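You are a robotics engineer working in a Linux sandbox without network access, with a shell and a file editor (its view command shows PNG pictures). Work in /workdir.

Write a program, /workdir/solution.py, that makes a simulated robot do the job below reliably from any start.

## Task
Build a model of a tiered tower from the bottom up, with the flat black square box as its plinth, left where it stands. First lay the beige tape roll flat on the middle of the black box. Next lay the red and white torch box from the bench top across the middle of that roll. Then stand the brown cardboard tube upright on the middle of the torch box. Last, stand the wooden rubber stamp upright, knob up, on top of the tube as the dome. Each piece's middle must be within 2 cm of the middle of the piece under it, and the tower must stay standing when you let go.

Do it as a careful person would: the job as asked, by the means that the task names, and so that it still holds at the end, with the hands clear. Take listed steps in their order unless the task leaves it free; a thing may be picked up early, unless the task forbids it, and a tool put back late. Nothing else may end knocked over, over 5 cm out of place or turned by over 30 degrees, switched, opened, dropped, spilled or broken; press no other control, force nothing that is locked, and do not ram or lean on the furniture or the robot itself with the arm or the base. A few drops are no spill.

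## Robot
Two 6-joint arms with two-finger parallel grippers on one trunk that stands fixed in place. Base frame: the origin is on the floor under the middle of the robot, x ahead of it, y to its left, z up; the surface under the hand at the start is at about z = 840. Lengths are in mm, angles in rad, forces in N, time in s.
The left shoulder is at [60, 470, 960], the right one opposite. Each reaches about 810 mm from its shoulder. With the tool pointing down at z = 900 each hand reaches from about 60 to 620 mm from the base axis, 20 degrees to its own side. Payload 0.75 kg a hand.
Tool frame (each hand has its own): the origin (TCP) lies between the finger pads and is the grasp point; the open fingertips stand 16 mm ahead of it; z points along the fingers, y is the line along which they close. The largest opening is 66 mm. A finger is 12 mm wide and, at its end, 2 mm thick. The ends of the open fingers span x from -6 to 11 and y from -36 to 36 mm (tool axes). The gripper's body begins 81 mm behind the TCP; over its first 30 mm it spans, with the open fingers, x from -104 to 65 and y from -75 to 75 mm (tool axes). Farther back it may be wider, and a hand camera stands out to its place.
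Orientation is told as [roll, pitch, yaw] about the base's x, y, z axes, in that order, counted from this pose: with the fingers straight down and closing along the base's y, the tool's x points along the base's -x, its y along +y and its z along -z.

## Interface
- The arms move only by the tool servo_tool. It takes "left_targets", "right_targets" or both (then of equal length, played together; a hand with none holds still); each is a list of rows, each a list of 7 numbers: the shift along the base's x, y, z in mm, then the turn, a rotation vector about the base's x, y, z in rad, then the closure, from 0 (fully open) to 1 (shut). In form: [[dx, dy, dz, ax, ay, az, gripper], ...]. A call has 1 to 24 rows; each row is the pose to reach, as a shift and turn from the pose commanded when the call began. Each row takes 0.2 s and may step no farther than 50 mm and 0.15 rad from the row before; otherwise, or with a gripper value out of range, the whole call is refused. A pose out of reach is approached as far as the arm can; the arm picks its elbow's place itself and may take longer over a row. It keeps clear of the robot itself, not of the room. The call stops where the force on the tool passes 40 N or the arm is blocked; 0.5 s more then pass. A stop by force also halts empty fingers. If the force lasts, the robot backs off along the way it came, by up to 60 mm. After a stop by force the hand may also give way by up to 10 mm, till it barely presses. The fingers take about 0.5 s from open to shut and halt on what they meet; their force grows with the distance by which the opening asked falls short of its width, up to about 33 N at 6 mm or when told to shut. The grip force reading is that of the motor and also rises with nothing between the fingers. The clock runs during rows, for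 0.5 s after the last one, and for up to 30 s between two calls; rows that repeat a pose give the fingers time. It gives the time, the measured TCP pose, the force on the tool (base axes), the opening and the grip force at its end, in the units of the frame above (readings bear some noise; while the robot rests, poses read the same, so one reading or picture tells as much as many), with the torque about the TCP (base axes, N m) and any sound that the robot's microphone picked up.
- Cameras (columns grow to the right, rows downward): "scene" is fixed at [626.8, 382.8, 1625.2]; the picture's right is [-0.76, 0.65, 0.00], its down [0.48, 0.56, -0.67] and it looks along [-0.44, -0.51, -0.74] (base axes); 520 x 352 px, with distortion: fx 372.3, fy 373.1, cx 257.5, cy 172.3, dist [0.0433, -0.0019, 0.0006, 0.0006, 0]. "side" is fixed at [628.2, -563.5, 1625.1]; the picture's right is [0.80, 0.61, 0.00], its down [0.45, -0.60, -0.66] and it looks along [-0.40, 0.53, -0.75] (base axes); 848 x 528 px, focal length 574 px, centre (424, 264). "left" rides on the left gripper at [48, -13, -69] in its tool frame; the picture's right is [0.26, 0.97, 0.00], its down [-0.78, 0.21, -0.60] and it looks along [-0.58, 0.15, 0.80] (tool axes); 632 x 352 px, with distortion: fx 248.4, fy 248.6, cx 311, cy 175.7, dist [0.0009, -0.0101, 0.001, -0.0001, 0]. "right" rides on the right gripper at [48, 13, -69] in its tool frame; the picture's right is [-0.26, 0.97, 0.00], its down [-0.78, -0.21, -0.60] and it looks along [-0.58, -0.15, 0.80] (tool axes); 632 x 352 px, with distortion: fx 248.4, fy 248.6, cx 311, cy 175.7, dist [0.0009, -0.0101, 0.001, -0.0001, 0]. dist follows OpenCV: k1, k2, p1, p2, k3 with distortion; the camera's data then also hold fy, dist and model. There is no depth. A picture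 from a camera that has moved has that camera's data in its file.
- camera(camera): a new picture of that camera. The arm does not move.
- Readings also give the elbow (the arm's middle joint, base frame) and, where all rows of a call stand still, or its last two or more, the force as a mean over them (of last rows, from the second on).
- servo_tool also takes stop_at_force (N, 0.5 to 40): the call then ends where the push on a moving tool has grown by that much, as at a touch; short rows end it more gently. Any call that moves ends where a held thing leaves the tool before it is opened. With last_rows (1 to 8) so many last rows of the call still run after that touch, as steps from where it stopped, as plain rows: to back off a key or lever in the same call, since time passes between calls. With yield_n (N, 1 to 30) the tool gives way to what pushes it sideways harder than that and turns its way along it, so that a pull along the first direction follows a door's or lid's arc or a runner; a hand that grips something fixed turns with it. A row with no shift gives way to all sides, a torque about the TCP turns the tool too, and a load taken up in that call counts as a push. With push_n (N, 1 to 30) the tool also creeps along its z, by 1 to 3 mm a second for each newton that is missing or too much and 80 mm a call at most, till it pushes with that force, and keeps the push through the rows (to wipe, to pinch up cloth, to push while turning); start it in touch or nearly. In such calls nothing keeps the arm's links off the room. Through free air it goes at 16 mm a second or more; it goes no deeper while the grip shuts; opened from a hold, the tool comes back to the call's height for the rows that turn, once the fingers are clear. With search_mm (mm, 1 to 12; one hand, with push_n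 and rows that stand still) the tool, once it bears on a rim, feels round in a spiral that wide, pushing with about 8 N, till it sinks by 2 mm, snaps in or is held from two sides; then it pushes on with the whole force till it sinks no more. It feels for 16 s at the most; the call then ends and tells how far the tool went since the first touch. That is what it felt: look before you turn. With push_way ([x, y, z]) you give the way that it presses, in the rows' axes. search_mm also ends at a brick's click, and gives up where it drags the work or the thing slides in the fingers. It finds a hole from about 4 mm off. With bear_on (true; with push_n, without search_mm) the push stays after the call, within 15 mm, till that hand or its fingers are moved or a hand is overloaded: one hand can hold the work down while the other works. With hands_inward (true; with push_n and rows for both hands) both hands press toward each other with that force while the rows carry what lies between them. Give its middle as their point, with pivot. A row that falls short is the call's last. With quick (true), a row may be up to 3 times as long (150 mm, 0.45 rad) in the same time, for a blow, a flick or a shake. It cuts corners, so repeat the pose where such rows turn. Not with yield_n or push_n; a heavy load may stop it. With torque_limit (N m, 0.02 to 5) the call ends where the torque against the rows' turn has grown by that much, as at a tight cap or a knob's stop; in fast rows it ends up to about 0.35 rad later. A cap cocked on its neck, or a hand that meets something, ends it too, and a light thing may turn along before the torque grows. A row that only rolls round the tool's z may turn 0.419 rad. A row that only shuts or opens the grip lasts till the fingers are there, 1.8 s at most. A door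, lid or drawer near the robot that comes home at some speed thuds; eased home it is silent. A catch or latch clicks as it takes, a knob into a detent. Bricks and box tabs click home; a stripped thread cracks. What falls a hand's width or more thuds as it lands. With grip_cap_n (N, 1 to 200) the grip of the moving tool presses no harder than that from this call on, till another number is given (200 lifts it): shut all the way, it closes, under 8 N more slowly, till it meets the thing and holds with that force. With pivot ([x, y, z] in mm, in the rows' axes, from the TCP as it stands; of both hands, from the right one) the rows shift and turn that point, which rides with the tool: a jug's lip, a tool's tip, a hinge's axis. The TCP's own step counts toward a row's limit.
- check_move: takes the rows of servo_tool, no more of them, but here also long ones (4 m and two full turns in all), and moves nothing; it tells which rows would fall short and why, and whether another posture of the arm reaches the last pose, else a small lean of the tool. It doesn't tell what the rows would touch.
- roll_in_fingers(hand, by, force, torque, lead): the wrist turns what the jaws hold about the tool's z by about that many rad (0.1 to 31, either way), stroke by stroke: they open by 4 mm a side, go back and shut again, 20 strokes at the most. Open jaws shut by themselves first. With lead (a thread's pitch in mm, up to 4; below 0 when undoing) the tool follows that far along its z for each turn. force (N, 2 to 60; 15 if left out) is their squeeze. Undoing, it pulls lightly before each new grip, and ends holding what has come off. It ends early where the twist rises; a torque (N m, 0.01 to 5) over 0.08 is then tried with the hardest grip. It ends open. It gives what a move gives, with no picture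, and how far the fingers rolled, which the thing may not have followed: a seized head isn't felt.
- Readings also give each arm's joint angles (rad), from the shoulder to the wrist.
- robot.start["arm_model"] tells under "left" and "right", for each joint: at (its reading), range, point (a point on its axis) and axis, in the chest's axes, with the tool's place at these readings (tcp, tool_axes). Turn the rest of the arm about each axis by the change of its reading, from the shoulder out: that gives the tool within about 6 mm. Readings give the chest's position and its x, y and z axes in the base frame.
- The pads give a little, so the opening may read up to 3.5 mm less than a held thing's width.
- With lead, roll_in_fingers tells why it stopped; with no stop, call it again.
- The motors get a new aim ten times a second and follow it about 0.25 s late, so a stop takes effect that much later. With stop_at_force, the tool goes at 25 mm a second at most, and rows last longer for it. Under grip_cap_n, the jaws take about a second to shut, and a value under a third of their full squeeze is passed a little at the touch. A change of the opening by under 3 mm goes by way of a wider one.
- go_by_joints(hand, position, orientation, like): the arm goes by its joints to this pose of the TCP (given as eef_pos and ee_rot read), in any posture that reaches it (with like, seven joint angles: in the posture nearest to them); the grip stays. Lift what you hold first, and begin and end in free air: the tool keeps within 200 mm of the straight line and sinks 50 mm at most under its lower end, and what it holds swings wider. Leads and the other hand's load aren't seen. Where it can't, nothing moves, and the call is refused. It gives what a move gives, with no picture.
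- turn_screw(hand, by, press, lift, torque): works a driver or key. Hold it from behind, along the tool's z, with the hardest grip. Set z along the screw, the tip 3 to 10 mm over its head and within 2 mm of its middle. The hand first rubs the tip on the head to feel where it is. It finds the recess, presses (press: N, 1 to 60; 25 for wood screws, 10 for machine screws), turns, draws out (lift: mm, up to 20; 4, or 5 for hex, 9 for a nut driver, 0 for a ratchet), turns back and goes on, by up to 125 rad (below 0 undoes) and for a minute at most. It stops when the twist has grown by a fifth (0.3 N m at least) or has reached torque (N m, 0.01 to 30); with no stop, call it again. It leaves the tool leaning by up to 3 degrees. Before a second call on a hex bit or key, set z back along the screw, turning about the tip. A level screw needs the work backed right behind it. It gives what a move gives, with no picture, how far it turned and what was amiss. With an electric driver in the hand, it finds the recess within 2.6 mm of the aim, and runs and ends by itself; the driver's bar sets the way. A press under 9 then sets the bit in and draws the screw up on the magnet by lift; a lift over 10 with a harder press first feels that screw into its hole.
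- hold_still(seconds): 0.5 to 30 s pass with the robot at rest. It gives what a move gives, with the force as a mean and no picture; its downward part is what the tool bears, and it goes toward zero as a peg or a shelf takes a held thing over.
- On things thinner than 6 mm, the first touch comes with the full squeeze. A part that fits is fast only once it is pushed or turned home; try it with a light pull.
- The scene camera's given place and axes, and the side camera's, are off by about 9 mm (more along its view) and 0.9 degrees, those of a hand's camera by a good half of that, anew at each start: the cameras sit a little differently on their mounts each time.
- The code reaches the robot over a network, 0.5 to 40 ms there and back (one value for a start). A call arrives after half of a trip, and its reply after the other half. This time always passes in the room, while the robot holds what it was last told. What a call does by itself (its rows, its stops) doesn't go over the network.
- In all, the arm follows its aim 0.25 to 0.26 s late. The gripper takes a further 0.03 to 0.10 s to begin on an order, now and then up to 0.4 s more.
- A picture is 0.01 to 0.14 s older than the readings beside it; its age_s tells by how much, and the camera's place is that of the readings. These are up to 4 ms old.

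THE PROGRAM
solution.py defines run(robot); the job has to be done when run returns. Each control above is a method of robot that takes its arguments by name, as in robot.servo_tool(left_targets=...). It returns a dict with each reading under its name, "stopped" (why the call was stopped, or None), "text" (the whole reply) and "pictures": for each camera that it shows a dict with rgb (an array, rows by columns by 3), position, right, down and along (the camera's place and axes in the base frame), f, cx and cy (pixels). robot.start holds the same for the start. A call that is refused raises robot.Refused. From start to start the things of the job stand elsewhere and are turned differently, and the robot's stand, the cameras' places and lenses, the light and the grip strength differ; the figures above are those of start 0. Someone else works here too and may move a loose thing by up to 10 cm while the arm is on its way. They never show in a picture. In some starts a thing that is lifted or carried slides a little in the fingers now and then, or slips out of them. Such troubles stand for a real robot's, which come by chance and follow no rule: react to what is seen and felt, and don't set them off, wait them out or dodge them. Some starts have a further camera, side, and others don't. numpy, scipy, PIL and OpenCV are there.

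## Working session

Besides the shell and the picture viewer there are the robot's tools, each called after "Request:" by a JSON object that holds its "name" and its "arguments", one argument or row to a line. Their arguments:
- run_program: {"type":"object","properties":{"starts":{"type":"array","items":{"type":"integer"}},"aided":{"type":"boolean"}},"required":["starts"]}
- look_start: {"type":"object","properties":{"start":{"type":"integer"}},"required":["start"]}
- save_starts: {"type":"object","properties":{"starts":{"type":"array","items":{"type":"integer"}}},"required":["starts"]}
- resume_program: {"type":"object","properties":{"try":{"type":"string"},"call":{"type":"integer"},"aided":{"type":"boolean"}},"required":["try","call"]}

Start 0 reads:
t: 0.0
left_eef_pos: [280.1, 75.6, 1102.9]
left_ee_rot: [0.012, 0.005, -0.002]
left_contact_force: [0.6, -0.3, 0.4]
left_wrist_torque: [-0.01, 0.0, 0.01]
left_opening: 65.9
left_grasp_force: 0.1
left_joint angles: [1.061, 0.38, 0.0, 0.899, 0.0, 1.876, 1.059]
left_elbow: [142.5, 323.4, 1211.4]
right_eef_pos: [298.4, -191.6, 1137.9]
right_ee_rot: [-0.009, 0.005, 0.0]
right_contact_force: [0.5, 0.0, -0.3]
right_wrist_torque: [-0.04, -0.02, -0.03]
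right_opening: 66.0
right_grasp_force: 0.1
right_joint angles: [0.864, 0.07, 0.0, 1.222, -0.002, 1.861, 0.862]
right_elbow: [111.6, -407.8, 1253.4]
chest position: [-0.2, -0.1, 959.9]
chest axes: [[1.0, -0.0002, 0.0], [0.0002, 1.0, 0.0], [0.0, 0.0, 1.0]]
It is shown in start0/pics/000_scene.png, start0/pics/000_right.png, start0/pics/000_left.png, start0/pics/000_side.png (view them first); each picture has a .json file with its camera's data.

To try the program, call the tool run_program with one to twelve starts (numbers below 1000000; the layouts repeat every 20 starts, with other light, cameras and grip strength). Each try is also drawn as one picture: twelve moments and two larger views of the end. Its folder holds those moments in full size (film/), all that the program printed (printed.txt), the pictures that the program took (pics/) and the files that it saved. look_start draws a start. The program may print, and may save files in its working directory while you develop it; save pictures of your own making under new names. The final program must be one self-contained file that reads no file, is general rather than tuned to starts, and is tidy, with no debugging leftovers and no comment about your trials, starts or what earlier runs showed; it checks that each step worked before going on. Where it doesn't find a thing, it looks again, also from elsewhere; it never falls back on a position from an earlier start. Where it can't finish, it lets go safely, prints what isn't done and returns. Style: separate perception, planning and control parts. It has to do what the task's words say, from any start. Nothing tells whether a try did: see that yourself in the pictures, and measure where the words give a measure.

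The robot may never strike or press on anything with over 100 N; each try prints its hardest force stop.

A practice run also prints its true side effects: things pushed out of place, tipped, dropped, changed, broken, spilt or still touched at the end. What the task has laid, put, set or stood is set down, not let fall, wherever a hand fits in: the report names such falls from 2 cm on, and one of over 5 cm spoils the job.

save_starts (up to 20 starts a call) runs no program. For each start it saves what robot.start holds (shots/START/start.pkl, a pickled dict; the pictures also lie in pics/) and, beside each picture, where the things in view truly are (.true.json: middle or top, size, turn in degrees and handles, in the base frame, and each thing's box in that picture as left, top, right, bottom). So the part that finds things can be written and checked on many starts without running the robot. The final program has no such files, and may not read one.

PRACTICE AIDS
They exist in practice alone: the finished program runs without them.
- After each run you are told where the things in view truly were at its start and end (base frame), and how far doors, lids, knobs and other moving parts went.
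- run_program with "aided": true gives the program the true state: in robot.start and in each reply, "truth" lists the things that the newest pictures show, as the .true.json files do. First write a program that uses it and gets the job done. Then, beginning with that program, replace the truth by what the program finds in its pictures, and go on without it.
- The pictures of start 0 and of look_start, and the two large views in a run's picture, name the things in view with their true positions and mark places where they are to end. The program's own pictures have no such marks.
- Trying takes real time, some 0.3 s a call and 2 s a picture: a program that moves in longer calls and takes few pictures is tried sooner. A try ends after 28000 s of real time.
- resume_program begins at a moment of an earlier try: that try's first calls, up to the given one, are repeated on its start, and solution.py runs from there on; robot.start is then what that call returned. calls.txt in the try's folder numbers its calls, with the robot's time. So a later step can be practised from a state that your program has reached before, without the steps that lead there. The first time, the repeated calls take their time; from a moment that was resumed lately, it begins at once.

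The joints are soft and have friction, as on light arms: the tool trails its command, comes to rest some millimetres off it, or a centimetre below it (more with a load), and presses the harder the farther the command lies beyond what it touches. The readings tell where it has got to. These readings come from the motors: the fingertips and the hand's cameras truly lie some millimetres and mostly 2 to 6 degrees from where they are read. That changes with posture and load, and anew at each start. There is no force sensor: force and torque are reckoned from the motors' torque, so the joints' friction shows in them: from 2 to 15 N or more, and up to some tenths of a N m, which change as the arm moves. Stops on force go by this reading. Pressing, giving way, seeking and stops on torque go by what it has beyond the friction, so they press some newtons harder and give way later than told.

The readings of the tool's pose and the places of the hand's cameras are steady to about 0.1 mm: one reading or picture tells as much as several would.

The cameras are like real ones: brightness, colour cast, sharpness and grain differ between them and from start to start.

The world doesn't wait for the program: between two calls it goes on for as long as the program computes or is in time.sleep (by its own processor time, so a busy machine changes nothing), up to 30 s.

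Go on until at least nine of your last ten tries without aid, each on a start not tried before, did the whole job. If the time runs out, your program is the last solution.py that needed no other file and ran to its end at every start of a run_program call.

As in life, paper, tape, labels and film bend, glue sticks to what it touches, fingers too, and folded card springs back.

```bash
cd /workdir; ls -laR . | head -50; cat start0/pics/*.json
```

```text
.:
total 16
drwxr-xr-x  4 agent agent 4096 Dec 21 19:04 .
drwxr-xr-x 22 root  root  4096 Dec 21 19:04 ..
drwxr-xr-x  2 agent agent 4096 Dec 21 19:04 pics
drwxr-xr-x  3 agent agent 4096 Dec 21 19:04 start0

./pics:
total 8
drwxr-xr-x 2 agent agent 4096 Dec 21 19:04 .
drwxr-xr-x 4 agent agent 4096 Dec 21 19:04 ..

./start0:
total 12
drwxr-xr-x 3 agent agent 4096 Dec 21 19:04 .
drwxr-xr-x 4 agent agent 4096 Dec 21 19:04 ..
drwxr-xr-x 2 agent agent 4096 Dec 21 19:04 pics

./start0/pics:
total 1320
drwxr-xr-x 2 agent agent   4096 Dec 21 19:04 .
drwxr-xr-x 3 agent agent   4096 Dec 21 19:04 ..
-rw-r--r-- 1 agent agent    273 Jan  1  1970 000_left.json
-rw-r--r-- 1 agent agent 260994 Jan  1  1970 000_left.png
-rw-r--r-- 1 agent agent    276 Jan  1  1970 000_right.json
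-rw-r--r-- 1 agent agent 279483 Jan  1  1970 000_right.png
-rw-r--r-- 1 agent agent    274 Jan  1  1970 000_scene.json
-rw-r--r-- 1 agent agent 244728 Jan  1  1970 000_scene.png
-rw-r--r-- 1 agent agent    196 Jan  1  1970 000_side.json
-rw-r--r-- 1 agent agent 535027 Jan  1  1970 000_side.png
{"position": [231.7, 63.2, 1172.5], "right": [-0.2552, 0.9668, 0.0129], "down": [0.7791, 0.1977, 0.5949], "along": [0.5726, 0.1619, -0.8036], "f": 248.4, "cx": 311.0, "cy": 175.7, "fy": 248.6, "dist": [0.0009, -0.0101, 0.001, -0.0001, 0], "model": "radial", "age_s": 0.041}{"position": [250.7, -179.1, 1208.0], "right": [0.2553, 0.9668, -0.0096], "down": [0.7787, -0.1997, 0.5947], "along": [0.573, -0.1593, -0.8039], "f": 248.4, "cx": 311.0, "cy": 175.7, "fy": 248.6, "dist": [0.0009, -0.0101, 0.001, -0.0001, 0], "model": "radial", "age_s": 0.017}{"position": [626.8, 382.8, 1625.2], "right": [-0.7632, 0.6462, 0.0], "down": [0.4771, 0.5634, -0.6745], "along": [-0.4359, -0.5148, -0.7383], "f": 372.3, "cx": 257.5, "cy": 172.3, "fy": 373.1, "dist": [0.0433, -0.0019, 0.0006, 0.0006, 0], "model": "radial", "age_s": 0.065}{"position": [628.2, -563.5, 1625.1], "right": [0.7959, 0.6054, 0.0], "down": [0.4532, -0.5959, -0.6629], "along": [-0.4013, 0.5277, -0.7487], "f": 574.1, "cx": 424.0, "cy": 264.0, "age_s": 0.073}
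```

View /workdir/start0/pics/000_scene.png

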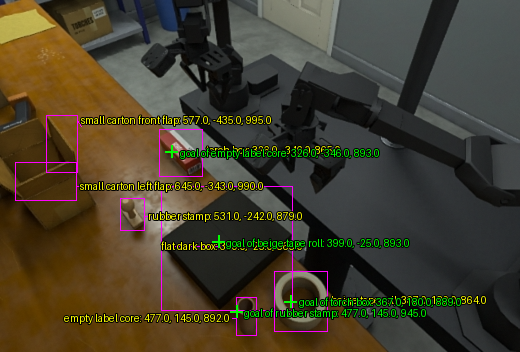

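View /workdir/start0/pics/000_side.png

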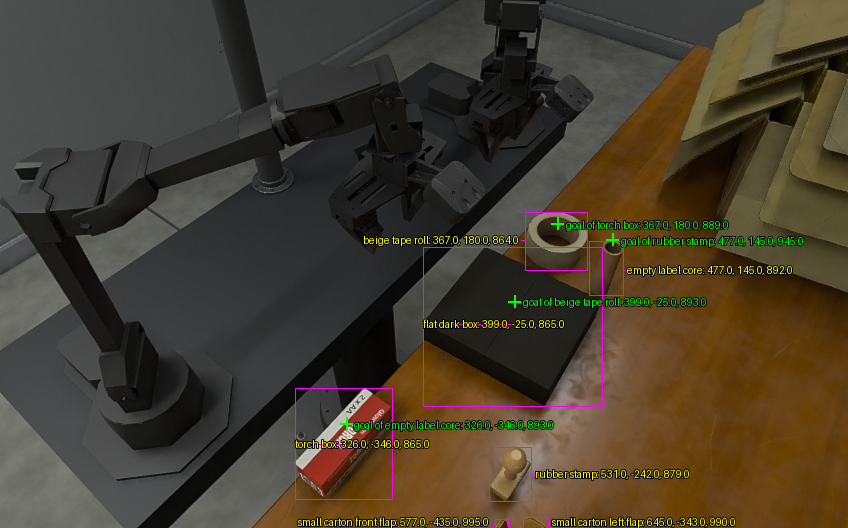

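View /workdir/start0/pics/000_left.png

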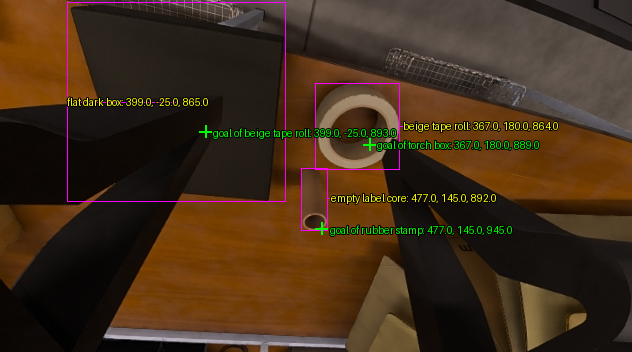

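View /workdir/start0/pics/000_right.png

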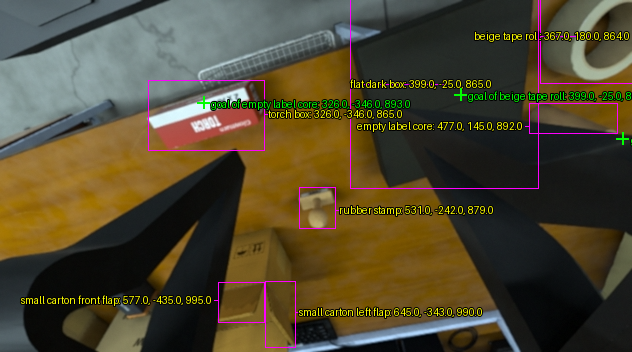

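Request:
{"name": "save_starts", "arguments": {
  "starts": [0,1,2,3,4,5,6,7,8,9,10,11,12,13,14,15,16,17,18,19]
}}

```text
shots/0: start.pkl, pics/000_scene.true.json, pics/000_right.true.json, pics/000_left.true.json, pics/000_side.true.json
shots/1: start.pkl, pics/000_scene.true.json, pics/000_right.true.json, pics/000_left.true.json, pics/000_side.true.json
shots/2: start.pkl, pics/000_scene.true.json, pics/000_right.true.json, pics/000_left.true.json, pics/000_side.true.json
shots/3: start.pkl, pics/000_scene.true.json, pics/000_right.true.json, pics/000_left.true.json, pics/000_side.true.json
shots/4: start.pkl, pics/000_scene.true.json, pics/000_right.true.json, pics/000_left.true.json, pics/000_side.true.json
shots/5: start.pkl, pics/000_scene.true.json, pics/000_right.true.json, pics/000_left.true.json, pics/000_side.true.json
shots/6: start.pkl, pics/000_scene.true.json, pics/000_right.true.json, pics/000_left.true.json, pics/000_side.true.json
shots/7: start.pkl, pics/000_scene.true.json, pics/000_right.true.json, pics/000_left.true.json, pics/000_side.true.json
shots/8: start.pkl, pics/000_scene.true.json, pics/000_right.true.json, pics/000_left.true.json, pics/000_side.true.json
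shots/9: start.pkl, pics/000_scene.true.json, pics/000_right.true.json, pics/000_left.true.json, pics/000_side.true.json
shots/10: start.pkl, pics/000_scene.true.json, pics/000_right.true.json, pics/000_left.true.json, pics/000_side.true.json
shots/11: start.pkl, pics/000_scene.true.json, pics/000_right.true.json, pics/000_left.true.json, pics/000_side.true.json
shots/12: start.pkl, pics/000_scene.true.json, pics/000_right.true.json, pics/000_left.true.json, pics/000_side.true.json
shots/13: start.pkl, pics/000_scene.true.json, pics/000_right.true.json, pics/000_left.true.json, pics/000_side.true.json
shots/14: start.pkl, pics/000_scene.true.json, pics/000_right.true.json, pics/000_left.true.json, pics/000_side.true.json
shots/15: start.pkl, pics/000_scene.true.json, pics/000_right.true.json, pics/000_left.true.json, pics/000_side.true.json
shots/16: start.pkl, pics/000_scene.true.json, pics/000_right.true.json, pics/000_left.true.json, pics/000_side.true.json
shots/17: start.pkl, pics/000_scene.true.json, pics/000_right.true.json, pics/000_left.true.json, pics/000_side.true.json
shots/18: start.pkl, pics/000_scene.true.json, pics/000_right.true.json, pics/000_left.true.json, pics/000_side.true.json
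shots/19: start.pkl, pics/000_scene.true.json, pics/000_right.true.json, pics/000_left.true.json, pics/000_side.true.json
```

```bash
cd /workdir; nproc; free -g; python3 -c "import sys,cv2,scipy,numpy;print(sys.version,cv2.__version__,scipy.__version__,numpy.__version__)"; pip list 2>/dev/null | head -50
```

```text
2
               total        used        free      shared  buff/cache   available
Mem:               3           0           3           0           0           3
Swap:              0           0           0
3.13.15 (main, Aug  5 2026, 12:25:43) [GCC 15.3.0] 4.12.0 1.16.1 2.3.5
```

```bash
cd /workdir; ls -R shots/0 shots/1; cat shots/0/pics/000_scene.true.json; echo; python3 -c "
import pickle
s=pickle.load(open('shots/0/start.pkl','rb'))
for k,v in s.items():
    if k=='pictures':
        for c,p in v.items(): print(c,{a:(b if a!='rgb' else b.shape) for a,b in p.items()})
    else: print(k,repr(v))
"
```

```text
shots/0:
pics
start.pkl

shots/0/pics:
000_left.json
000_left.png
000_left.true.json
000_right.json
000_right.png
000_right.true.json
000_scene.json
000_scene.png
000_scene.true.json
000_side.json
000_side.png
000_side.true.json

shots/1:
pics
start.pkl

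shots/1/pics:
000_left.json
000_left.png
000_left.true.json
000_right.json
000_right.png
000_right.true.json
000_scene.json
000_scene.png
000_scene.true.json
000_side.json
000_side.png
000_side.true.json
{"time_s": 0.0, "things": [{"name": "beige tape roll", "centre": [367.0, 180.0, 864.0], "size": [106.0, 103.0, 48.0], "yaw": -3.0, "tilt": 0, "foot_top_z": [840.0, 888.0], "box": [274, 271, 327, 331]}, {"name": "flat dark box", "centre": [399.0, -25.0, 865.0], "size": [200.0, 220.0, 50.0], "yaw": 94.0, "tilt": 0, "foot_top_z": [840.0, 890.0], "box": [161, 186, 292, 310]}, {"name": "torch box", "centre": [326.0, -346.0, 865.0], "size": [140.0, 50.0, 50.0], "yaw": -90.0, "tilt": 0, "foot_top_z": [840.0, 890.0], "box": [159, 129, 202, 176]}, {"name": "empty label core", "centre": [477.0, 145.0, 892.0], "size": [33.0, 33.0, 104.0], "yaw": -112.0, "tilt": 0, "foot_top_z": [840.0, 944.0], "box": [236, 297, 256, 335]}, {"name": "rubber stamp", "centre": [531.0, -242.0, 879.0], "size": [62.0, 32.0, 78.0], "yaw": -90.0, "tilt": 0, "foot_top_z": [840.0, 918.0], "handles": [[531.0, -242.0, 901.0]], "box": [120, 198, 144, 230]}, {"name": "small carton front flap", "centre": [577.0, -435.0, 995.0], "handles": [[572.0, -435.0, 1013.0]], "moves": "turns", "axis": [0.0, -1.0, 0.0], "pivot": [582.0, -435.0, 965.0], "now": 104.0, "shut_open": [0.0, 110.0], "box": [46, 115, 77, 172]}, {"name": "small carton left flap", "centre": [645.0, -343.0, 990.0], "handles": [[645.0, -338.0, 1008.0]], "moves": "turns", "axis": [-1.0, 0.0, 0.0], "pivot": [645.0, -350.0, 961.0], "now": 108.0, "shut_open": [0.0, 110.0], "box": [15, 162, 76, 200]}]}
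stopped None
text 't: 0.0\nleft_eef_pos: [280.1, 75.6, 1102.9]\nleft_ee_rot: [0.012, 0.005, -0.002]\nleft_contact_force: [0.6, -0.3, 0.4]\nleft_wrist_torque: [-0.01, 0.0, 0.01]\nleft_opening: 65.9\nleft_grasp_force: 0.1\nleft_joint angles: [1.061, 0.38, 0.0, 0.899, 0.0, 1.876, 1.059]\nleft_elbow: [142.5, 323.4, 1211.4]\nright_eef_pos: [298.4, -191.6, 1137.9]\nright_ee_rot: [-0.009, 0.005, 0.0]\nright_contact_force: [0.5, 0.0, -0.3]\nright_wrist_torque: [-0.04, -0.02, -0.03]\nright_opening: 66.0\nright_grasp_force: 0.1\nright_joint angles: [0.864, 0.07, 0.0, 1.222, -0.002, 1.861, 0.862]\nright_elbow: [111.6, -407.8, 1253.4]\nchest position: [-0.2, -0.1, 959.9]\nchest axes: [[1.0, -0.0002, 0.0], [0.0002, 1.0, 0.0], [0.0, 0.0, 1.0]]'
t 0.0
left_eef_pos [280.1, 75.6, 1102.9]
left_ee_rot [0.012, 0.005, -0.002]
left_contact_force [0.6, -0.3, 0.4]
left_wrist_torque [-0.01, 0.0, 0.01]
left_opening 65.9
left_grasp_force 0.1
left_joint angles [1.061, 0.38, 0.0, 0.899, 0.0, 1.876, 1.059]
left_elbow [142.5, 323.4, 1211.4]
right_eef_pos [298.4, -191.6, 1137.9]
right_ee_rot [-0.009, 0.005, 0.0]
right_contact_force [0.5, 0.0, -0.3]
right_wrist_torque [-0.04, -0.02, -0.03]
right_opening 66.0
right_grasp_force 0.1
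right_joint angles [0.864, 0.07, 0.0, 1.222, -0.002, 1.861, 0.862]
right_elbow [111.6, -407.8, 1253.4]
chest position [-0.2, -0.1, 959.9]
chest axes [[1.0, -0.0002, 0.0], [0.0002, 1.0, 0.0], [0.0, 0.0, 1.0]]
scene {'position': array([ 626.8,  382.8, 1625.2]), 'right': array([-0.7632,  0.6462,  0.    ]), 'down': array([ 0.4771,  0.5634, -0.6745]), 'along': array([-0.4359, -0.5148, -0.7383]), 'f': 372.3, 'cx': 257.5, 'cy': 172.3, 'fy': 373.1, 'dist': array([ 0.0433, -0.0019,  0.0006,  0.0006,  0.    ]), 'model': 'radial', 'age_s': 0.065, 'rgb': (352, 520, 3)}
right {'position': array([ 250.7, -179.1, 1208. ]), 'right': array([ 0.2553,  0.9668, -0.0096]), 'down': array([ 0.7787, -0.1997,  0.5947]), 'along': array([ 0.573 , -0.1593, -0.8039]), 'f': 248.4, 'cx': 311.0, 'cy': 175.7, 'fy': 248.6, 'dist': array([ 0.0009, -0.0101,  0.001 , -0.0001,  0.    ]), 'model': 'radial', 'age_s': 0.017, 'rgb': (352, 632, 3)}
left {'position': array([ 231.7,   63.2, 1172.5]), 'right': array([-0.2552,  0.9668,  0.0129]), 'down': array([0.7791, 0.1977, 0.5949]), 'along': array([ 0.5726,  0.1619, -0.8036]), 'f': 248.4, 'cx': 311.0, 'cy': 175.7, 'fy': 248.6, 'dist': array([ 0.0009, -0.0101,  0.001 , -0.0001,  0.    ]), 'model': 'radial', 'age_s': 0.041, 'rgb': (352, 632, 3)}
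side {'position': array([ 628.2, -563.5, 1625.1]), 'right': array([0.7959, 0.6054, 0.    ]), 'down': array([ 0.4532, -0.5959, -0.6629]), 'along': array([-0.4013,  0.5277, -0.7487]), 'f': 574.1, 'cx': 424.0, 'cy': 264.0, 'age_s': 0.073, 'rgb': (528, 848, 3)}
arm_model {'left': {'at': [1.06168, 0.38118, 0.0, 0.89832, -0.00035, 1.87571, 1.05976], 'range': [[-3.05433, 3.05433], [-1.81514, 1.22173], [0.0, 0.0], [0.03491, 3.10669], [-3.05433, 3.05433], [-1.8326, 2.19911], [-3.05433, 3.05433]], 'point': [[60.0, 470.0, -48.1], [60.0, 470.0, 0.0], [60.0, 470.0, 0.0], [141.3, 324.3, 256.3], [234.7, 157.0, 313.8], [281.4, 73.4, 342.5], [280.7, 74.6, 237.8]], 'axis': [[0.0, 0.0, -1.0], [0.8732, 0.4873, 0.0], [0.0, 0.0, 0.0], [0.8732, 0.4873, 0.0], [-0.4668, 0.8364, -0.2873], [0.8732, 0.4874, 0.0003], [0.0063, -0.0119, 0.9999]], 'slides': [False, False, False, False, False, False, False], 'tcp': [280.2, 75.8, 142.8], 'tool_axes': [[-1.0, 0.0011, 0.0055], [0.0012, 0.9999, 0.0119], [-0.0055, 0.0119, -0.9999]]}, 'right': {'at': [0.86341, 0.06999, 0.0, 1.22173, -0.00105, 1.86035, 0.86219], 'range': [[-3.05433, 3.05433], [-1.81514, 1.22173], [0.0, 0.0], [0.03491, 3.10669], [-3.05433, 3.05433], [-1.8326, 2.19911], [-3.05433, 3.05433]], 'point': [[60.0, -470.0, -48.0], [60.0, -470.0, 0.0], [60.0, -470.0, 0.0], [112.2, -408.9, 295.1], [237.2, -262.8, 350.2], [299.6, -189.7, 377.8], [299.0, -190.6, 273.0]], 'axis': [[0.0, 0.0, 1.0], [-0.7601, 0.6498, 0.0], [0.0, 0.0, 0.0], [-0.7601, 0.6498, 0.0], [0.6246, 0.7307, 0.2755], [-0.7599, 0.65, -0.001], [-0.006, -0.0085, -0.9999]], 'slides': [False, False, False, False, False, False, False], 'tcp': [298.5, -191.4, 178.0], 'tool_axes': [[-1.0, -0.0002, 0.0052], [-0.0003, 1.0, -0.0085], [-0.0052, -0.0085, -1.0]]}}
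```

```bash
cd /workdir; cat > dev_list.py <<'E'
import json,glob,pickle,sys
for s in range(20):
    th={}
    for f in glob.glob(f'shots/{s}/pics/*.true.json'):
        for t in json.load(open(f))['things']:
            th.setdefault(t['name'],dict(t,cams=[]))['cams'].append(f.split('_')[-1].split('.')[0])
    st=pickle.load(open(f'shots/{s}/start.pkl','rb'))
    print('==',s,st['left_eef_pos'],st['right_eef_pos'],st['scene']['position'],st['scene']['f'],st['scene']['rgb'].shape,st['left']['f'],st['left']['rgb'].shape,st['right']['f'],st['side']['position'] if 'side' in st else None, st['chest position'])
    for n,t in sorted(th.items()):
        print('   ',n,t['centre'],t.get('size'),t.get('yaw'),t.get('tilt'),t.get('foot_top_z'),t['cams'])
E
python3 dev_list.py
```

```text
Traceback (most recent call last):
  File "/workdir/dev_list.py", line 8, in <module>
    print('==',s,st['left_eef_pos'],st['right_eef_pos'],st['scene']['position'],st['scene']['f'],st['scene']['rgb'].shape,st['left']['f'],st['left']['rgb'].shape,st['right']['f'],st['side']['position'] if 'side' in st else None, st['chest position'])
                                                        ~~^^^^^^^^^
KeyError: 'scene'
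```

```bash
cd /workdir; sed -i "s/st\['scene'\]/P['scene']/g; s/st\['left'\]/P['left']/g; s/st\['right'\]/P['right']/g; s/st\['side'\]/P['side']/g; s/'side' in st/'side' in P/; s/^    print('==',s/    P=st['pictures'];print('==',s/" dev_list.py; python3 dev_list.py
```

```text
== 0 [280.1, 75.6, 1102.9] [298.4, -191.6, 1137.9] [ 626.8  382.8 1625.2] 372.3 (352, 520, 3) 248.4 (352, 632, 3) 248.4 [ 628.2 -563.5 1625.1] [-0.2, -0.1, 959.9]
    beige tape roll [367.0, 180.0, 864.0] [106.0, 103.0, 48.0] -3.0 0 [840.0, 888.0] ['side', 'scene', 'right', 'left']
    empty label core [477.0, 145.0, 892.0] [33.0, 33.0, 104.0] -112.0 0 [840.0, 944.0] ['side', 'scene', 'right', 'left']
    flat dark box [399.0, -25.0, 865.0] [200.0, 220.0, 50.0] 94.0 0 [840.0, 890.0] ['side', 'scene', 'right', 'left']
    rubber stamp [531.0, -242.0, 879.0] [62.0, 32.0, 78.0] -90.0 0 [840.0, 918.0] ['side', 'scene', 'right', 'left']
    small carton front flap [577.0, -435.0, 995.0] None None None None ['side', 'scene', 'right', 'left']
    small carton left flap [645.0, -343.0, 990.0] None None None None ['side', 'scene', 'right', 'left']
    torch box [326.0, -346.0, 865.0] [140.0, 50.0, 50.0] -90.0 0 [840.0, 890.0] ['side', 'scene', 'right', 'left']
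== 1 [310.7, 170.9, 1126.4] [279.2, -79.1, 1102.4] [ 800.5  480.9 1510.8] 438.1 (352, 520, 3) 248.4 (352, 632, 3) 248.4 [ 342.9  955.4 1712.5] [0.1, -0.0, 960.1]
    beige tape roll [384.0, 251.0, 864.0] [106.0, 103.0, 48.0] -37.0 0 [840.0, 888.0] ['side', 'scene', 'right', 'left']
    empty label core [532.0, 193.0, 892.0] [33.0, 33.0, 104.0] -117.0 0 [840.0, 944.0] ['side', 'scene', 'right', 'left']
    flat dark box [420.0, -21.0, 865.0] [200.0, 220.0, 50.0] -93.0 0 [840.0, 890.0] ['side', 'scene', 'right', 'left']
    rubber stamp [536.0, -177.0, 879.0] [62.0, 32.0, 78.0] -90.0 0 [840.0, 918.0] ['side', 'scene', 'right', 'left']
    small carton front flap [577.0, -385.0, 995.0] None None None None ['side', 'scene', 'right', 'left']
    small carton left flap [645.0, -293.0, 990.0] None None None None ['side', 'scene', 'right', 'left']
    torch box [399.0, -209.0, 865.0] [140.0, 50.0, 50.0] -90.0 0 [840.0, 890.0] ['side', 'scene', 'right', 'left']
== 2 [315.5, 161.4, 1103.0] [274.0, -95.1, 1103.2] [ 305.6 -767.3 1495.6] 355.4 (352, 520, 3) 248.4 (352, 632, 3) 248.4 [ 635.3  597.7 1495.2] [-0.1, -0.0, 960.0]
    beige tape roll [353.0, 195.0, 864.0] [106.0, 103.0, 48.0] -151.0 0 [840.0, 888.0] ['side', 'scene', 'right', 'left']
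    empty label core [533.0, 241.0, 892.0] [33.0, 33.0, 104.0] -119.0 0 [840.0, 944.0] ['side', 'scene', 'right', 'left']
    flat dark box [430.0, 0.0, 865.0] [200.0, 220.0, 50.0] -90.0 0 [840.0, 890.0] ['side', 'scene', 'right', 'left']
    rubber stamp [554.0, -288.0, 879.0] [62.0, 32.0, 78.0] -90.0 0 [840.0, 918.0] ['side', 'scene', 'right', 'left']
    small carton front flap [577.0, -385.0, 995.0] None None None None ['side', 'scene', 'right', 'left']
    small carton left flap [645.0, -293.0, 990.0] None None None None ['side', 'scene', 'right', 'left']
    torch box [349.0, -300.0, 865.0] [140.0, 50.0, 50.0] -90.0 0 [840.0, 890.0] ['side', 'scene', 'right', 'left']
== 3 [299.4, 189.5, 1103.1] [277.2, -85.6, 1124.4] [ 892.9  203.5 1530.9] 445.2 (352, 520, 3) 248.4 (352, 632, 3) 248.4 [ 670.2 -435.3 1579.1] [-0.2, -0.2, 959.9]
    beige tape roll [338.0, 243.0, 864.0] [106.0, 103.0, 48.0] -132.0 0 [840.0, 888.0] ['side', 'scene', 'right', 'left']
    empty label core [474.0, 198.0, 892.0] [33.0, 33.0, 104.0] -151.0 0 [840.0, 944.0] ['side', 'scene', 'right', 'left']
    flat dark box [380.0, 50.0, 865.0] [200.0, 220.0, 50.0] -90.0 0 [840.0, 890.0] ['side', 'scene', 'right', 'left']
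    rubber stamp [472.0, -203.0, 879.0] [62.0, 32.0, 78.0] -90.0 0 [840.0, 918.0] ['side', 'scene', 'right', 'left']
    small carton front flap [527.0, -335.0, 995.0] None None None None ['side', 'scene', 'right', 'left']
    small carton left flap [595.0, -243.0, 990.0] None None None None ['side', 'scene', 'right', 'left']
    torch box [341.0, -213.0, 865.0] [140.0, 50.0, 50.0] -90.0 0 [840.0, 890.0] ['side', 'scene', 'right', 'left']
== 4 [297.3, 193.0, 1103.6] [281.4, -70.6, 1102.7] [ 768.1 -362.1 1642.8] 385.7 (352, 520, 3) 248.4 (352, 632, 3) 248.4 [ 737.5  398.7 1642.8] [-0.2, -0.1, 960.1]
    beige tape roll [393.0, 246.0, 864.0] [106.0, 103.0, 48.0] 175.0 0 [840.0, 888.0] ['side', 'scene', 'right', 'left']
    empty label core [530.0, 231.0, 892.0] [33.0, 33.0, 104.0] -59.0 0 [840.0, 944.0] ['side', 'scene', 'right', 'left']
    flat dark box [464.0, 51.0, 865.0] [200.0, 220.0, 50.0] 77.0 0 [840.0, 890.0] ['side', 'scene', 'right', 'left']
    rubber stamp [586.0, -130.0, 879.0] [62.0, 32.0, 78.0] -90.0 0 [840.0, 918.0] ['side', 'scene', 'right', 'left']
    small carton front flap [627.0, -335.0, 995.0] None None None None ['side', 'scene', 'right', 'left']
    torch box [395.0, -226.0, 865.0] [140.0, 50.0, 50.0] -90.0 0 [840.0, 890.0] ['side', 'scene', 'right', 'left']
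== 5 [271.1, 102.2, 1102.8] [267.6, -111.3, 1103.5] [ 696.2  500.5 1535.3] 374.2 (352, 520, 3) 248.4 (352, 632, 3) 248.4 [ 660.4 -566.5 1535.3] [0.0, -0.1, 960.0]
    beige tape roll [354.0, 234.0, 864.0] [106.0, 103.0, 48.0] 10.0 0 [840.0, 888.0] ['side', 'scene', 'right', 'left']
    empty label core [516.0, 213.0, 892.0] [33.0, 33.0, 104.0] -3.0 0 [840.0, 944.0] ['side', 'scene', 'right', 'left']
    flat dark box [429.0, -10.0, 865.0] [200.0, 220.0, 50.0] 178.0 0 [840.0, 890.0] ['side', 'scene', 'right', 'left']
    rubber stamp [537.0, -235.0, 879.0] [62.0, 32.0, 78.0] -90.0 0 [840.0, 918.0] ['side', 'scene', 'right', 'left']
    small carton front flap [577.0, -385.0, 995.0] None None None None ['side', 'scene', 'right', 'left']
    small carton left flap [645.0, -293.0, 990.0] None None None None ['side', 'scene', 'right', 'left']
    torch box [342.0, -266.0, 865.0] [140.0, 50.0, 50.0] -90.0 0 [840.0, 890.0] ['side', 'scene', 'right', 'left']
== 6 [262.8, 122.8, 1103.7] [265.9, -116.6, 1103.5] [ 844.1  140.3 1706.1] 426.6 (352, 520, 3) 248.4 (352, 632, 3) 248.4 [ 605.8 -659.  1560.9] [0.1, 0.1, 960.1]
    beige tape roll [418.0, 239.0, 864.0] [106.0, 103.0, 48.0] 98.0 0 [840.0, 888.0] ['side', 'scene', 'right', 'left']
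    empty label core [506.0, 257.0, 892.0] [33.0, 33.0, 104.0] 88.0 0 [840.0, 944.0] ['side', 'scene', 'right', 'left']
    flat dark box [442.0, -3.0, 865.0] [200.0, 220.0, 50.0] -79.0 0 [840.0, 890.0] ['side', 'scene', 'right', 'left']
    rubber stamp [500.0, -298.0, 879.0] [62.0, 32.0, 78.0] -90.0 0 [840.0, 918.0] ['side', 'scene', 'right', 'left']
    torch box [414.0, -324.0, 865.0] [140.0, 50.0, 50.0] -90.0 0 [840.0, 890.0] ['side', 'scene', 'right', 'left']
== 7 [265.2, 117.5, 1103.3] [259.6, -130.6, 1103.2] [ 849.   358.3 1531.3] 442.3 (352, 520, 3) 248.4 (352, 632, 3) 248.4 [ 491.1 -693.4 1530.7] [-0.0, 0.0, 959.9]
    beige tape roll [349.0, 213.0, 864.0] [106.0, 103.0, 48.0] 67.0 0 [840.0, 888.0] ['side', 'scene', 'right', 'left']
    empty label core [495.0, 151.0, 892.0] [33.0, 33.0, 104.0] 180.0 0 [840.0, 944.0] ['side', 'scene', 'right', 'left']
    flat dark box [430.0, 0.0, 865.0] [200.0, 220.0, 50.0] -90.0 0 [840.0, 890.0] ['side', 'scene', 'right', 'left']
    rubber stamp [403.0, -156.0, 879.0] [62.0, 32.0, 78.0] -90.0 0 [840.0, 918.0] ['side', 'scene', 'right', 'left']
    small carton front flap [577.0, -385.0, 995.0] None None None None ['side', 'scene', 'right', 'left']
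    small carton left flap [645.0, -293.0, 990.0] None None None None ['side', 'scene', 'right', 'left']
    torch box [392.0, -308.0, 865.0] [140.0, 50.0, 50.0] -90.0 0 [840.0, 890.0] ['side', 'scene', 'right', 'left']
== 8 [315.9, 161.7, 1103.7] [279.7, -77.8, 1102.9] [ 592.3  467.3 1601.3] 371.0 (352, 520, 3) 248.4 (352, 632, 3) 248.4 [ 643.1 -470.9 1601.3] [-0.1, 0.0, 960.2]
    beige tape roll [380.0, 223.0, 864.0] [106.0, 103.0, 48.0] 179.0 0 [840.0, 888.0] ['side', 'scene', 'right', 'left']
    empty label core [492.0, 192.0, 892.0] [33.0, 33.0, 104.0] 13.0 0 [840.0, 944.0] ['side', 'scene', 'right', 'left']
    flat dark box [430.0, 0.0, 865.0] [200.0, 220.0, 50.0] -90.0 0 [840.0, 890.0] ['side', 'scene', 'right', 'left']
    rubber stamp [502.0, -207.0, 879.0] [62.0, 32.0, 78.0] -90.0 0 [840.0, 918.0] ['side', 'scene', 'right', 'left']
    small carton front flap [577.0, -385.0, 995.0] None None None None ['side', 'scene', 'right', 'left']
    small carton left flap [645.0, -293.0, 990.0] None None None None ['side', 'scene', 'right', 'left']
    torch box [318.0, -243.0, 865.0] [140.0, 50.0, 50.0] -90.0 0 [840.0, 890.0] ['side', 'scene', 'right', 'left']
== 9 [294.0, 197.9, 1136.8] [281.7, -69.2, 1102.6] [ 730.8 -491.6 1458.4] 436.0 (352, 520, 3) 248.4 (352, 632, 3) 248.4 [ 739.4  440.5 1549.7] [0.0, -0.0, 960.0]
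    beige tape roll [368.0, 249.0, 864.0] [106.0, 103.0, 48.0] 9.0 0 [840.0, 888.0] ['side', 'scene', 'right', 'left']
    empty label core [488.0, 195.0, 892.0] [33.0, 33.0, 104.0] -73.0 0 [840.0, 944.0] ['side', 'scene', 'right', 'left']
    flat dark box [380.0, 50.0, 865.0] [200.0, 220.0, 50.0] -90.0 0 [840.0, 890.0] ['side', 'scene', 'right', 'left']
    rubber stamp [393.0, -112.0, 879.0] [62.0, 32.0, 78.0] -90.0 0 [840.0, 918.0] ['side', 'scene', 'right', 'left']
    small carton front flap [527.0, -335.0, 995.0] None None None None ['side', 'scene', 'right', 'left']
    small carton left flap [595.0, -243.0, 990.0] None None None None ['side', 'scene', 'right', 'left']
    torch box [282.0, -193.0, 865.0] [140.0, 50.0, 50.0] -90.0 0 [840.0, 890.0] ['side', 'scene', 'right', 'left']
== 10 [263.7, 121.1, 1124.7] [277.5, -85.5, 1102.7] [ 760.7  210.4 1701.2] 451.7 (352, 520, 3) 248.4 (352, 632, 3) 248.4 [ 919.   721.  2293.3] [-0.2, 0.1, 960.0]
    beige tape roll [363.0, 236.0, 864.0] [106.0, 103.0, 48.0] 69.0 0 [840.0, 888.0] ['side', 'scene', 'right', 'left']
    empty label core [504.0, 197.0, 892.0] [33.0, 33.0, 104.0] -75.0 0 [840.0, 944.0] ['side', 'scene', 'right', 'left']
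    flat dark box [430.0, 0.0, 865.0] [200.0, 220.0, 50.0] -90.0 0 [840.0, 890.0] ['side', 'scene', 'right', 'left']
    rubber stamp [464.0, -151.0, 879.0] [62.0, 32.0, 78.0] -90.0 0 [840.0, 918.0] ['side', 'scene', 'right', 'left']
    small carton front flap [577.0, -385.0, 995.0] None None None None ['side', 'scene', 'right', 'left']
    small carton left flap [645.0, -293.0, 990.0] None None None None ['side', 'scene', 'right', 'left']
    torch box [351.0, -304.0, 865.0] [140.0, 50.0, 50.0] -90.0 0 [840.0, 890.0] ['side', 'scene', 'right', 'left']
== 11 [288.1, 371.5, 1104.8] [300.2, -470.2, 1158.5] [ 640.9 -689.9 1612.5] 471.8 (352, 520, 3) 248.4 (352, 632, 3) 248.4 [  62.8 -745.8 2097.4] [0.0, 0.0, 959.8]
    barcode scanner [585.0, -582.0, 871.0] [133.0, 175.0, 62.0] -2.0 0 [840.0, 902.0] ['side', 'scene', 'right', 'left']
    beige tape roll [359.0, 378.0, 864.0] [106.0, 103.0, 48.0] -179.0 0 [840.0, 888.0] ['side', 'scene', 'right', 'left']
    empty label core [487.0, 400.0, 892.0] [33.0, 33.0, 104.0] -117.0 0 [840.0, 944.0] ['side', 'scene', 'right', 'left']
    flat dark box [346.0, 153.0, 865.0] [200.0, 220.0, 50.0] 10.0 0 [840.0, 890.0] ['side', 'scene', 'right', 'left']
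    medium carton left flap [665.0, -697.0, 1041.0] None None None None ['side', 'scene', 'right', 'left']
    rubber stamp [462.0, -42.0, 879.0] [62.0, 32.0, 78.0] -90.0 0 [840.0, 918.0] ['side', 'scene', 'right', 'left']
    scanner trigger [594.0, -559.0, 871.0] None None None None ['side', 'scene', 'right', 'left']
    small carton front flap [527.0, -235.0, 995.0] None None None None ['side', 'scene', 'right', 'left']
    small carton right flap [595.0, -322.0, 991.0] None None None None ['side', 'scene', 'right', 'left']
    torch box [299.0, -141.0, 865.0] [140.0, 50.0, 50.0] -90.0 0 [840.0, 890.0] ['side', 'scene', 'right', 'left']
== 12 [258.7, 132.6, 1103.0] [313.1, -165.7, 1102.7] [ 827.2  369.6 1511.7] 471.8 (352, 520, 3) 248.4 (352, 632, 3) 248.4 [ 457.6  942.7 1644.7] [-0.1, 0.1, 960.2]
    beige tape roll [358.0, 199.0, 864.0] [106.0, 103.0, 48.0] -24.0 0 [840.0, 888.0] ['side', 'scene', 'right', 'left']
    empty label core [467.0, 142.0, 892.0] [33.0, 33.0, 104.0] 79.0 0 [840.0, 944.0] ['side', 'scene', 'right', 'left']
    flat dark box [430.0, 0.0, 865.0] [200.0, 220.0, 50.0] -90.0 0 [840.0, 890.0] ['side', 'scene', 'right', 'left']
    rubber stamp [468.0, -243.0, 879.0] [62.0, 32.0, 78.0] -90.0 0 [840.0, 918.0] ['side', 'scene', 'right', 'left']
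    small carton front flap [577.0, -385.0, 995.0] None None None None ['side', 'scene', 'right', 'left']
    small carton left flap [645.0, -293.0, 990.0] None None None None ['side', 'scene', 'right', 'left']
    torch box [406.0, -217.0, 865.0] [140.0, 50.0, 50.0] -90.0 0 [840.0, 890.0] ['side', 'scene', 'right', 'left']
== 13 [288.6, 35.5, 1102.0] [304.3, -181.8, 1104.7] [ 711.1 -439.2 1700. ] 404.8 (352, 520, 3) 248.4 (352, 632, 3) 248.4 [ 633.7  294.3 1700.2] [-0.1, -0.0, 960.0]
    beige tape roll [339.0, 154.0, 864.0] [106.0, 103.0, 48.0] 125.0 0 [840.0, 888.0] ['side', 'scene', 'right', 'left']
    empty label core [486.0, 83.0, 892.0] [33.0, 33.0, 104.0] 114.0 0 [840.0, 944.0] ['side', 'scene', 'right', 'left']
    flat dark box [410.0, -89.0, 865.0] [200.0, 220.0, 50.0] 3.0 0 [840.0, 890.0] ['side', 'scene', 'right', 'left']
    rubber stamp [467.0, -300.0, 879.0] [62.0, 32.0, 78.0] -90.0 0 [840.0, 918.0] ['side', 'scene', 'right', 'left']
    small carton [595.0, -435.0, 902.0] [170.0, 125.0, 125.0] -90.0 0 [840.0, 965.0] ['side', 'scene', 'right', 'left']
    small carton front flap [527.0, -435.0, 995.0] None None None None ['side', 'scene', 'right', 'left']
    small carton left flap [595.0, -343.0, 990.0] None None None None ['side', 'scene', 'right', 'left']
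    torch box [344.0, -379.0, 865.0] [140.0, 50.0, 50.0] -90.0 0 [840.0, 890.0] ['side', 'scene', 'right', 'left']
== 14 [268.8, 110.0, 1103.9] [282.4, -66.6, 1101.8] [ 552.1  460.  1690.8] 372.3 (352, 520, 3) 248.4 (352, 632, 3) 248.4 [ 691.7 -361.1 1690.6] [-0.1, 0.2, 960.1]
    beige tape roll [420.0, 272.0, 864.0] [106.0, 103.0, 48.0] -97.0 0 [840.0, 888.0] ['side', 'scene', 'right', 'left']
    empty label core [548.0, 201.0, 892.0] [33.0, 33.0, 104.0] -52.0 0 [840.0, 944.0] ['side', 'scene', 'right', 'left']
    flat dark box [430.0, 50.0, 865.0] [200.0, 220.0, 50.0] -90.0 0 [840.0, 890.0] ['side', 'scene', 'right', 'left']
    rubber stamp [436.0, -227.0, 879.0] [62.0, 32.0, 78.0] -90.0 0 [840.0, 918.0] ['side', 'scene', 'right', 'left']
    small carton front flap [577.0, -335.0, 995.0] None None None None ['side', 'scene', 'right', 'left']
    small carton left flap [645.0, -243.0, 990.0] None None None None ['side', 'scene', 'right', 'left']
    torch box [374.0, -255.0, 865.0] [140.0, 50.0, 50.0] -90.0 0 [840.0, 890.0] ['side', 'scene', 'right', 'left']
== 15 [311.3, 169.6, 1103.1] [276.0, -89.5, 1103.0] [ 665.7 -494.  1575.8] 370.6 (352, 520, 3) 248.4 (352, 632, 3) 248.4 [ 656.9  524.  1481.3] [-0.1, 0.0, 959.9]
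    beige tape roll [358.0, 183.0, 864.0] [106.0, 103.0, 48.0] 78.0 0 [840.0, 888.0] ['side', 'scene', 'right', 'left']
    empty label core [459.0, 211.0, 892.0] [33.0, 33.0, 104.0] -137.0 0 [840.0, 944.0] ['side', 'scene', 'right', 'left']
    flat dark box [430.0, 0.0, 865.0] [200.0, 220.0, 50.0] -90.0 0 [840.0, 890.0] ['side', 'scene', 'right', 'left']
    rubber stamp [511.0, -186.0, 879.0] [62.0, 32.0, 78.0] -90.0 0 [840.0, 918.0] ['side', 'scene', 'right', 'left']
    small carton front flap [577.0, -385.0, 995.0] None None None None ['side', 'scene', 'right', 'left']
    small carton left flap [645.0, -293.0, 990.0] None None None None ['side', 'scene', 'right', 'left']
    torch box [376.0, -239.0, 865.0] [140.0, 50.0, 50.0] -90.0 0 [840.0, 890.0] ['side', 'scene', 'right', 'left']
== 16 [262.8, 124.0, 1138.4] [258.5, -131.1, 1134.3] [ 848.1 -542.3 1462.4] 390.8 (352, 520, 3) 248.4 (352, 632, 3) 248.4 [ 961.8  164.7 1549.3] [0.0, -0.0, 960.0]
    beige tape roll [420.0, 190.0, 864.0] [106.0, 103.0, 48.0] -90.0 0 [840.0, 888.0] ['side', 'scene', 'right', 'left']
    empty label core [515.0, 200.0, 892.0] [33.0, 33.0, 104.0] -34.0 0 [840.0, 944.0] ['side', 'scene', 'right', 'left']
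    flat dark box [475.0, -24.0, 865.0] [200.0, 220.0, 50.0] 106.0 0 [840.0, 890.0] ['side', 'scene', 'right', 'left']
    rubber stamp [526.0, -206.0, 879.0] [62.0, 32.0, 78.0] -90.0 0 [840.0, 918.0] ['side', 'scene', 'right', 'left']
    torch box [453.0, -274.0, 865.0] [140.0, 50.0, 50.0] -90.0 0 [840.0, 890.0] ['side', 'scene', 'right', 'left']
== 17 [276.4, 87.7, 1103.1] [311.0, -170.5, 1131.1] [  528.2 -1357.2  1912.7] 471.8 (352, 520, 3) 248.4 (352, 632, 3) 248.4 [ 883.7  260.8 1496.6] [0.2, 0.0, 960.0]
    beige tape roll [338.0, 143.0, 864.0] [106.0, 103.0, 48.0] -90.0 0 [840.0, 888.0] ['side', 'scene', 'right', 'left']
    empty label core [457.0, 132.0, 892.0] [33.0, 33.0, 104.0] -90.0 0 [840.0, 944.0] ['side', 'scene', 'right', 'left']
    flat dark box [433.0, -43.0, 865.0] [200.0, 220.0, 50.0] 84.0 0 [840.0, 890.0] ['side', 'scene', 'right', 'left']
    rubber stamp [460.0, -341.0, 879.0] [62.0, 32.0, 78.0] -90.0 0 [840.0, 918.0] ['side', 'scene', 'right', 'left']
    small carton front flap [577.0, -435.0, 995.0] None None None None ['side', 'scene', 'right', 'left']
    small carton left flap [645.0, -343.0, 990.0] None None None None ['side', 'scene', 'right', 'left']
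    torch box [349.0, -237.0, 865.0] [140.0, 50.0, 50.0] -90.0 0 [840.0, 890.0] ['side', 'scene', 'right', 'left']
== 18 [308.1, 175.8, 1141.6] [278.1, -83.1, 1102.6] [ 842.8  220.  1687.3] 471.8 (352, 520, 3) 248.4 (352, 632, 3) 248.4 [ 547.2 -458.5 1703.3] [-0.0, 0.1, 960.1]
    beige tape roll [408.0, 253.0, 864.0] [106.0, 103.0, 48.0] 85.0 0 [840.0, 888.0] ['side', 'scene', 'right', 'left']
    empty label core [554.0, 182.0, 892.0] [33.0, 33.0, 104.0] -178.0 0 [840.0, 944.0] ['side', 'scene', 'right', 'left']
    flat dark box [455.0, 13.0, 865.0] [200.0, 220.0, 50.0] 87.0 0 [840.0, 890.0] ['side', 'scene', 'right', 'left']
    rubber stamp [548.0, -247.0, 879.0] [62.0, 32.0, 78.0] -90.0 0 [840.0, 918.0] ['side', 'scene', 'right', 'left']
    torch box [378.0, -202.0, 865.0] [140.0, 50.0, 50.0] -90.0 0 [840.0, 890.0] ['side', 'scene', 'right', 'left']
== 19 [267.5, 113.4, 1127.6] [274.2, -95.4, 1102.6] [ 966.5  617.9 1846.9] 471.8 (352, 520, 3) 248.4 (352, 632, 3) 248.4 [ 351.1  946.7 1732.5] [-0.1, -0.1, 960.1]
    beige tape roll [427.0, 215.0, 864.0] [106.0, 103.0, 48.0] 163.0 0 [840.0, 888.0] ['side', 'scene', 'right', 'left']
    empty label core [562.0, 236.0, 892.0] [33.0, 33.0, 104.0] -106.0 0 [840.0, 944.0] ['side', 'scene', 'right', 'left']
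    flat dark box [463.0, 6.0, 865.0] [200.0, 220.0, 50.0] 176.0 0 [840.0, 890.0] ['side', 'scene', 'right', 'left']
    rubber stamp [587.0, -244.0, 879.0] [62.0, 32.0, 78.0] -90.0 0 [840.0, 918.0] ['side', 'scene', 'right', 'left']
    torch box [397.0, -218.0, 865.0] [140.0, 50.0, 50.0] -90.0 0 [840.0, 890.0] ['side', 'scene', 'right', 'left']
```

```bash
cd /workdir; mkdir -p v; cat > dev_mont.py <<'E'
import pickle,cv2,numpy as np
for cam,cols,per in (('scene',3,9),('left',3,9),('right',3,9)):
    ims=[]
    for s in range(20):
        P=pickle.load(open(f'shots/{s}/start.pkl','rb'))['pictures']
        im=P[cam]['rgb'][:,:,::-1].copy(); cv2.putText(im,str(s),(5,20),0,.7,(0,255,255),2); ims.append(im)
    for k in range(0,20,12):
        a=ims[k:k+12]
        while len(a)%cols: a.append(a[0]*0)
        cv2.imwrite(f'v/m_{cam}_{k}.png',np.vstack([np.hstack(a[i:i+cols]) for i in range(0,len(a),cols)]))
E
python3 dev_mont.py
```

```text
(no output)
```

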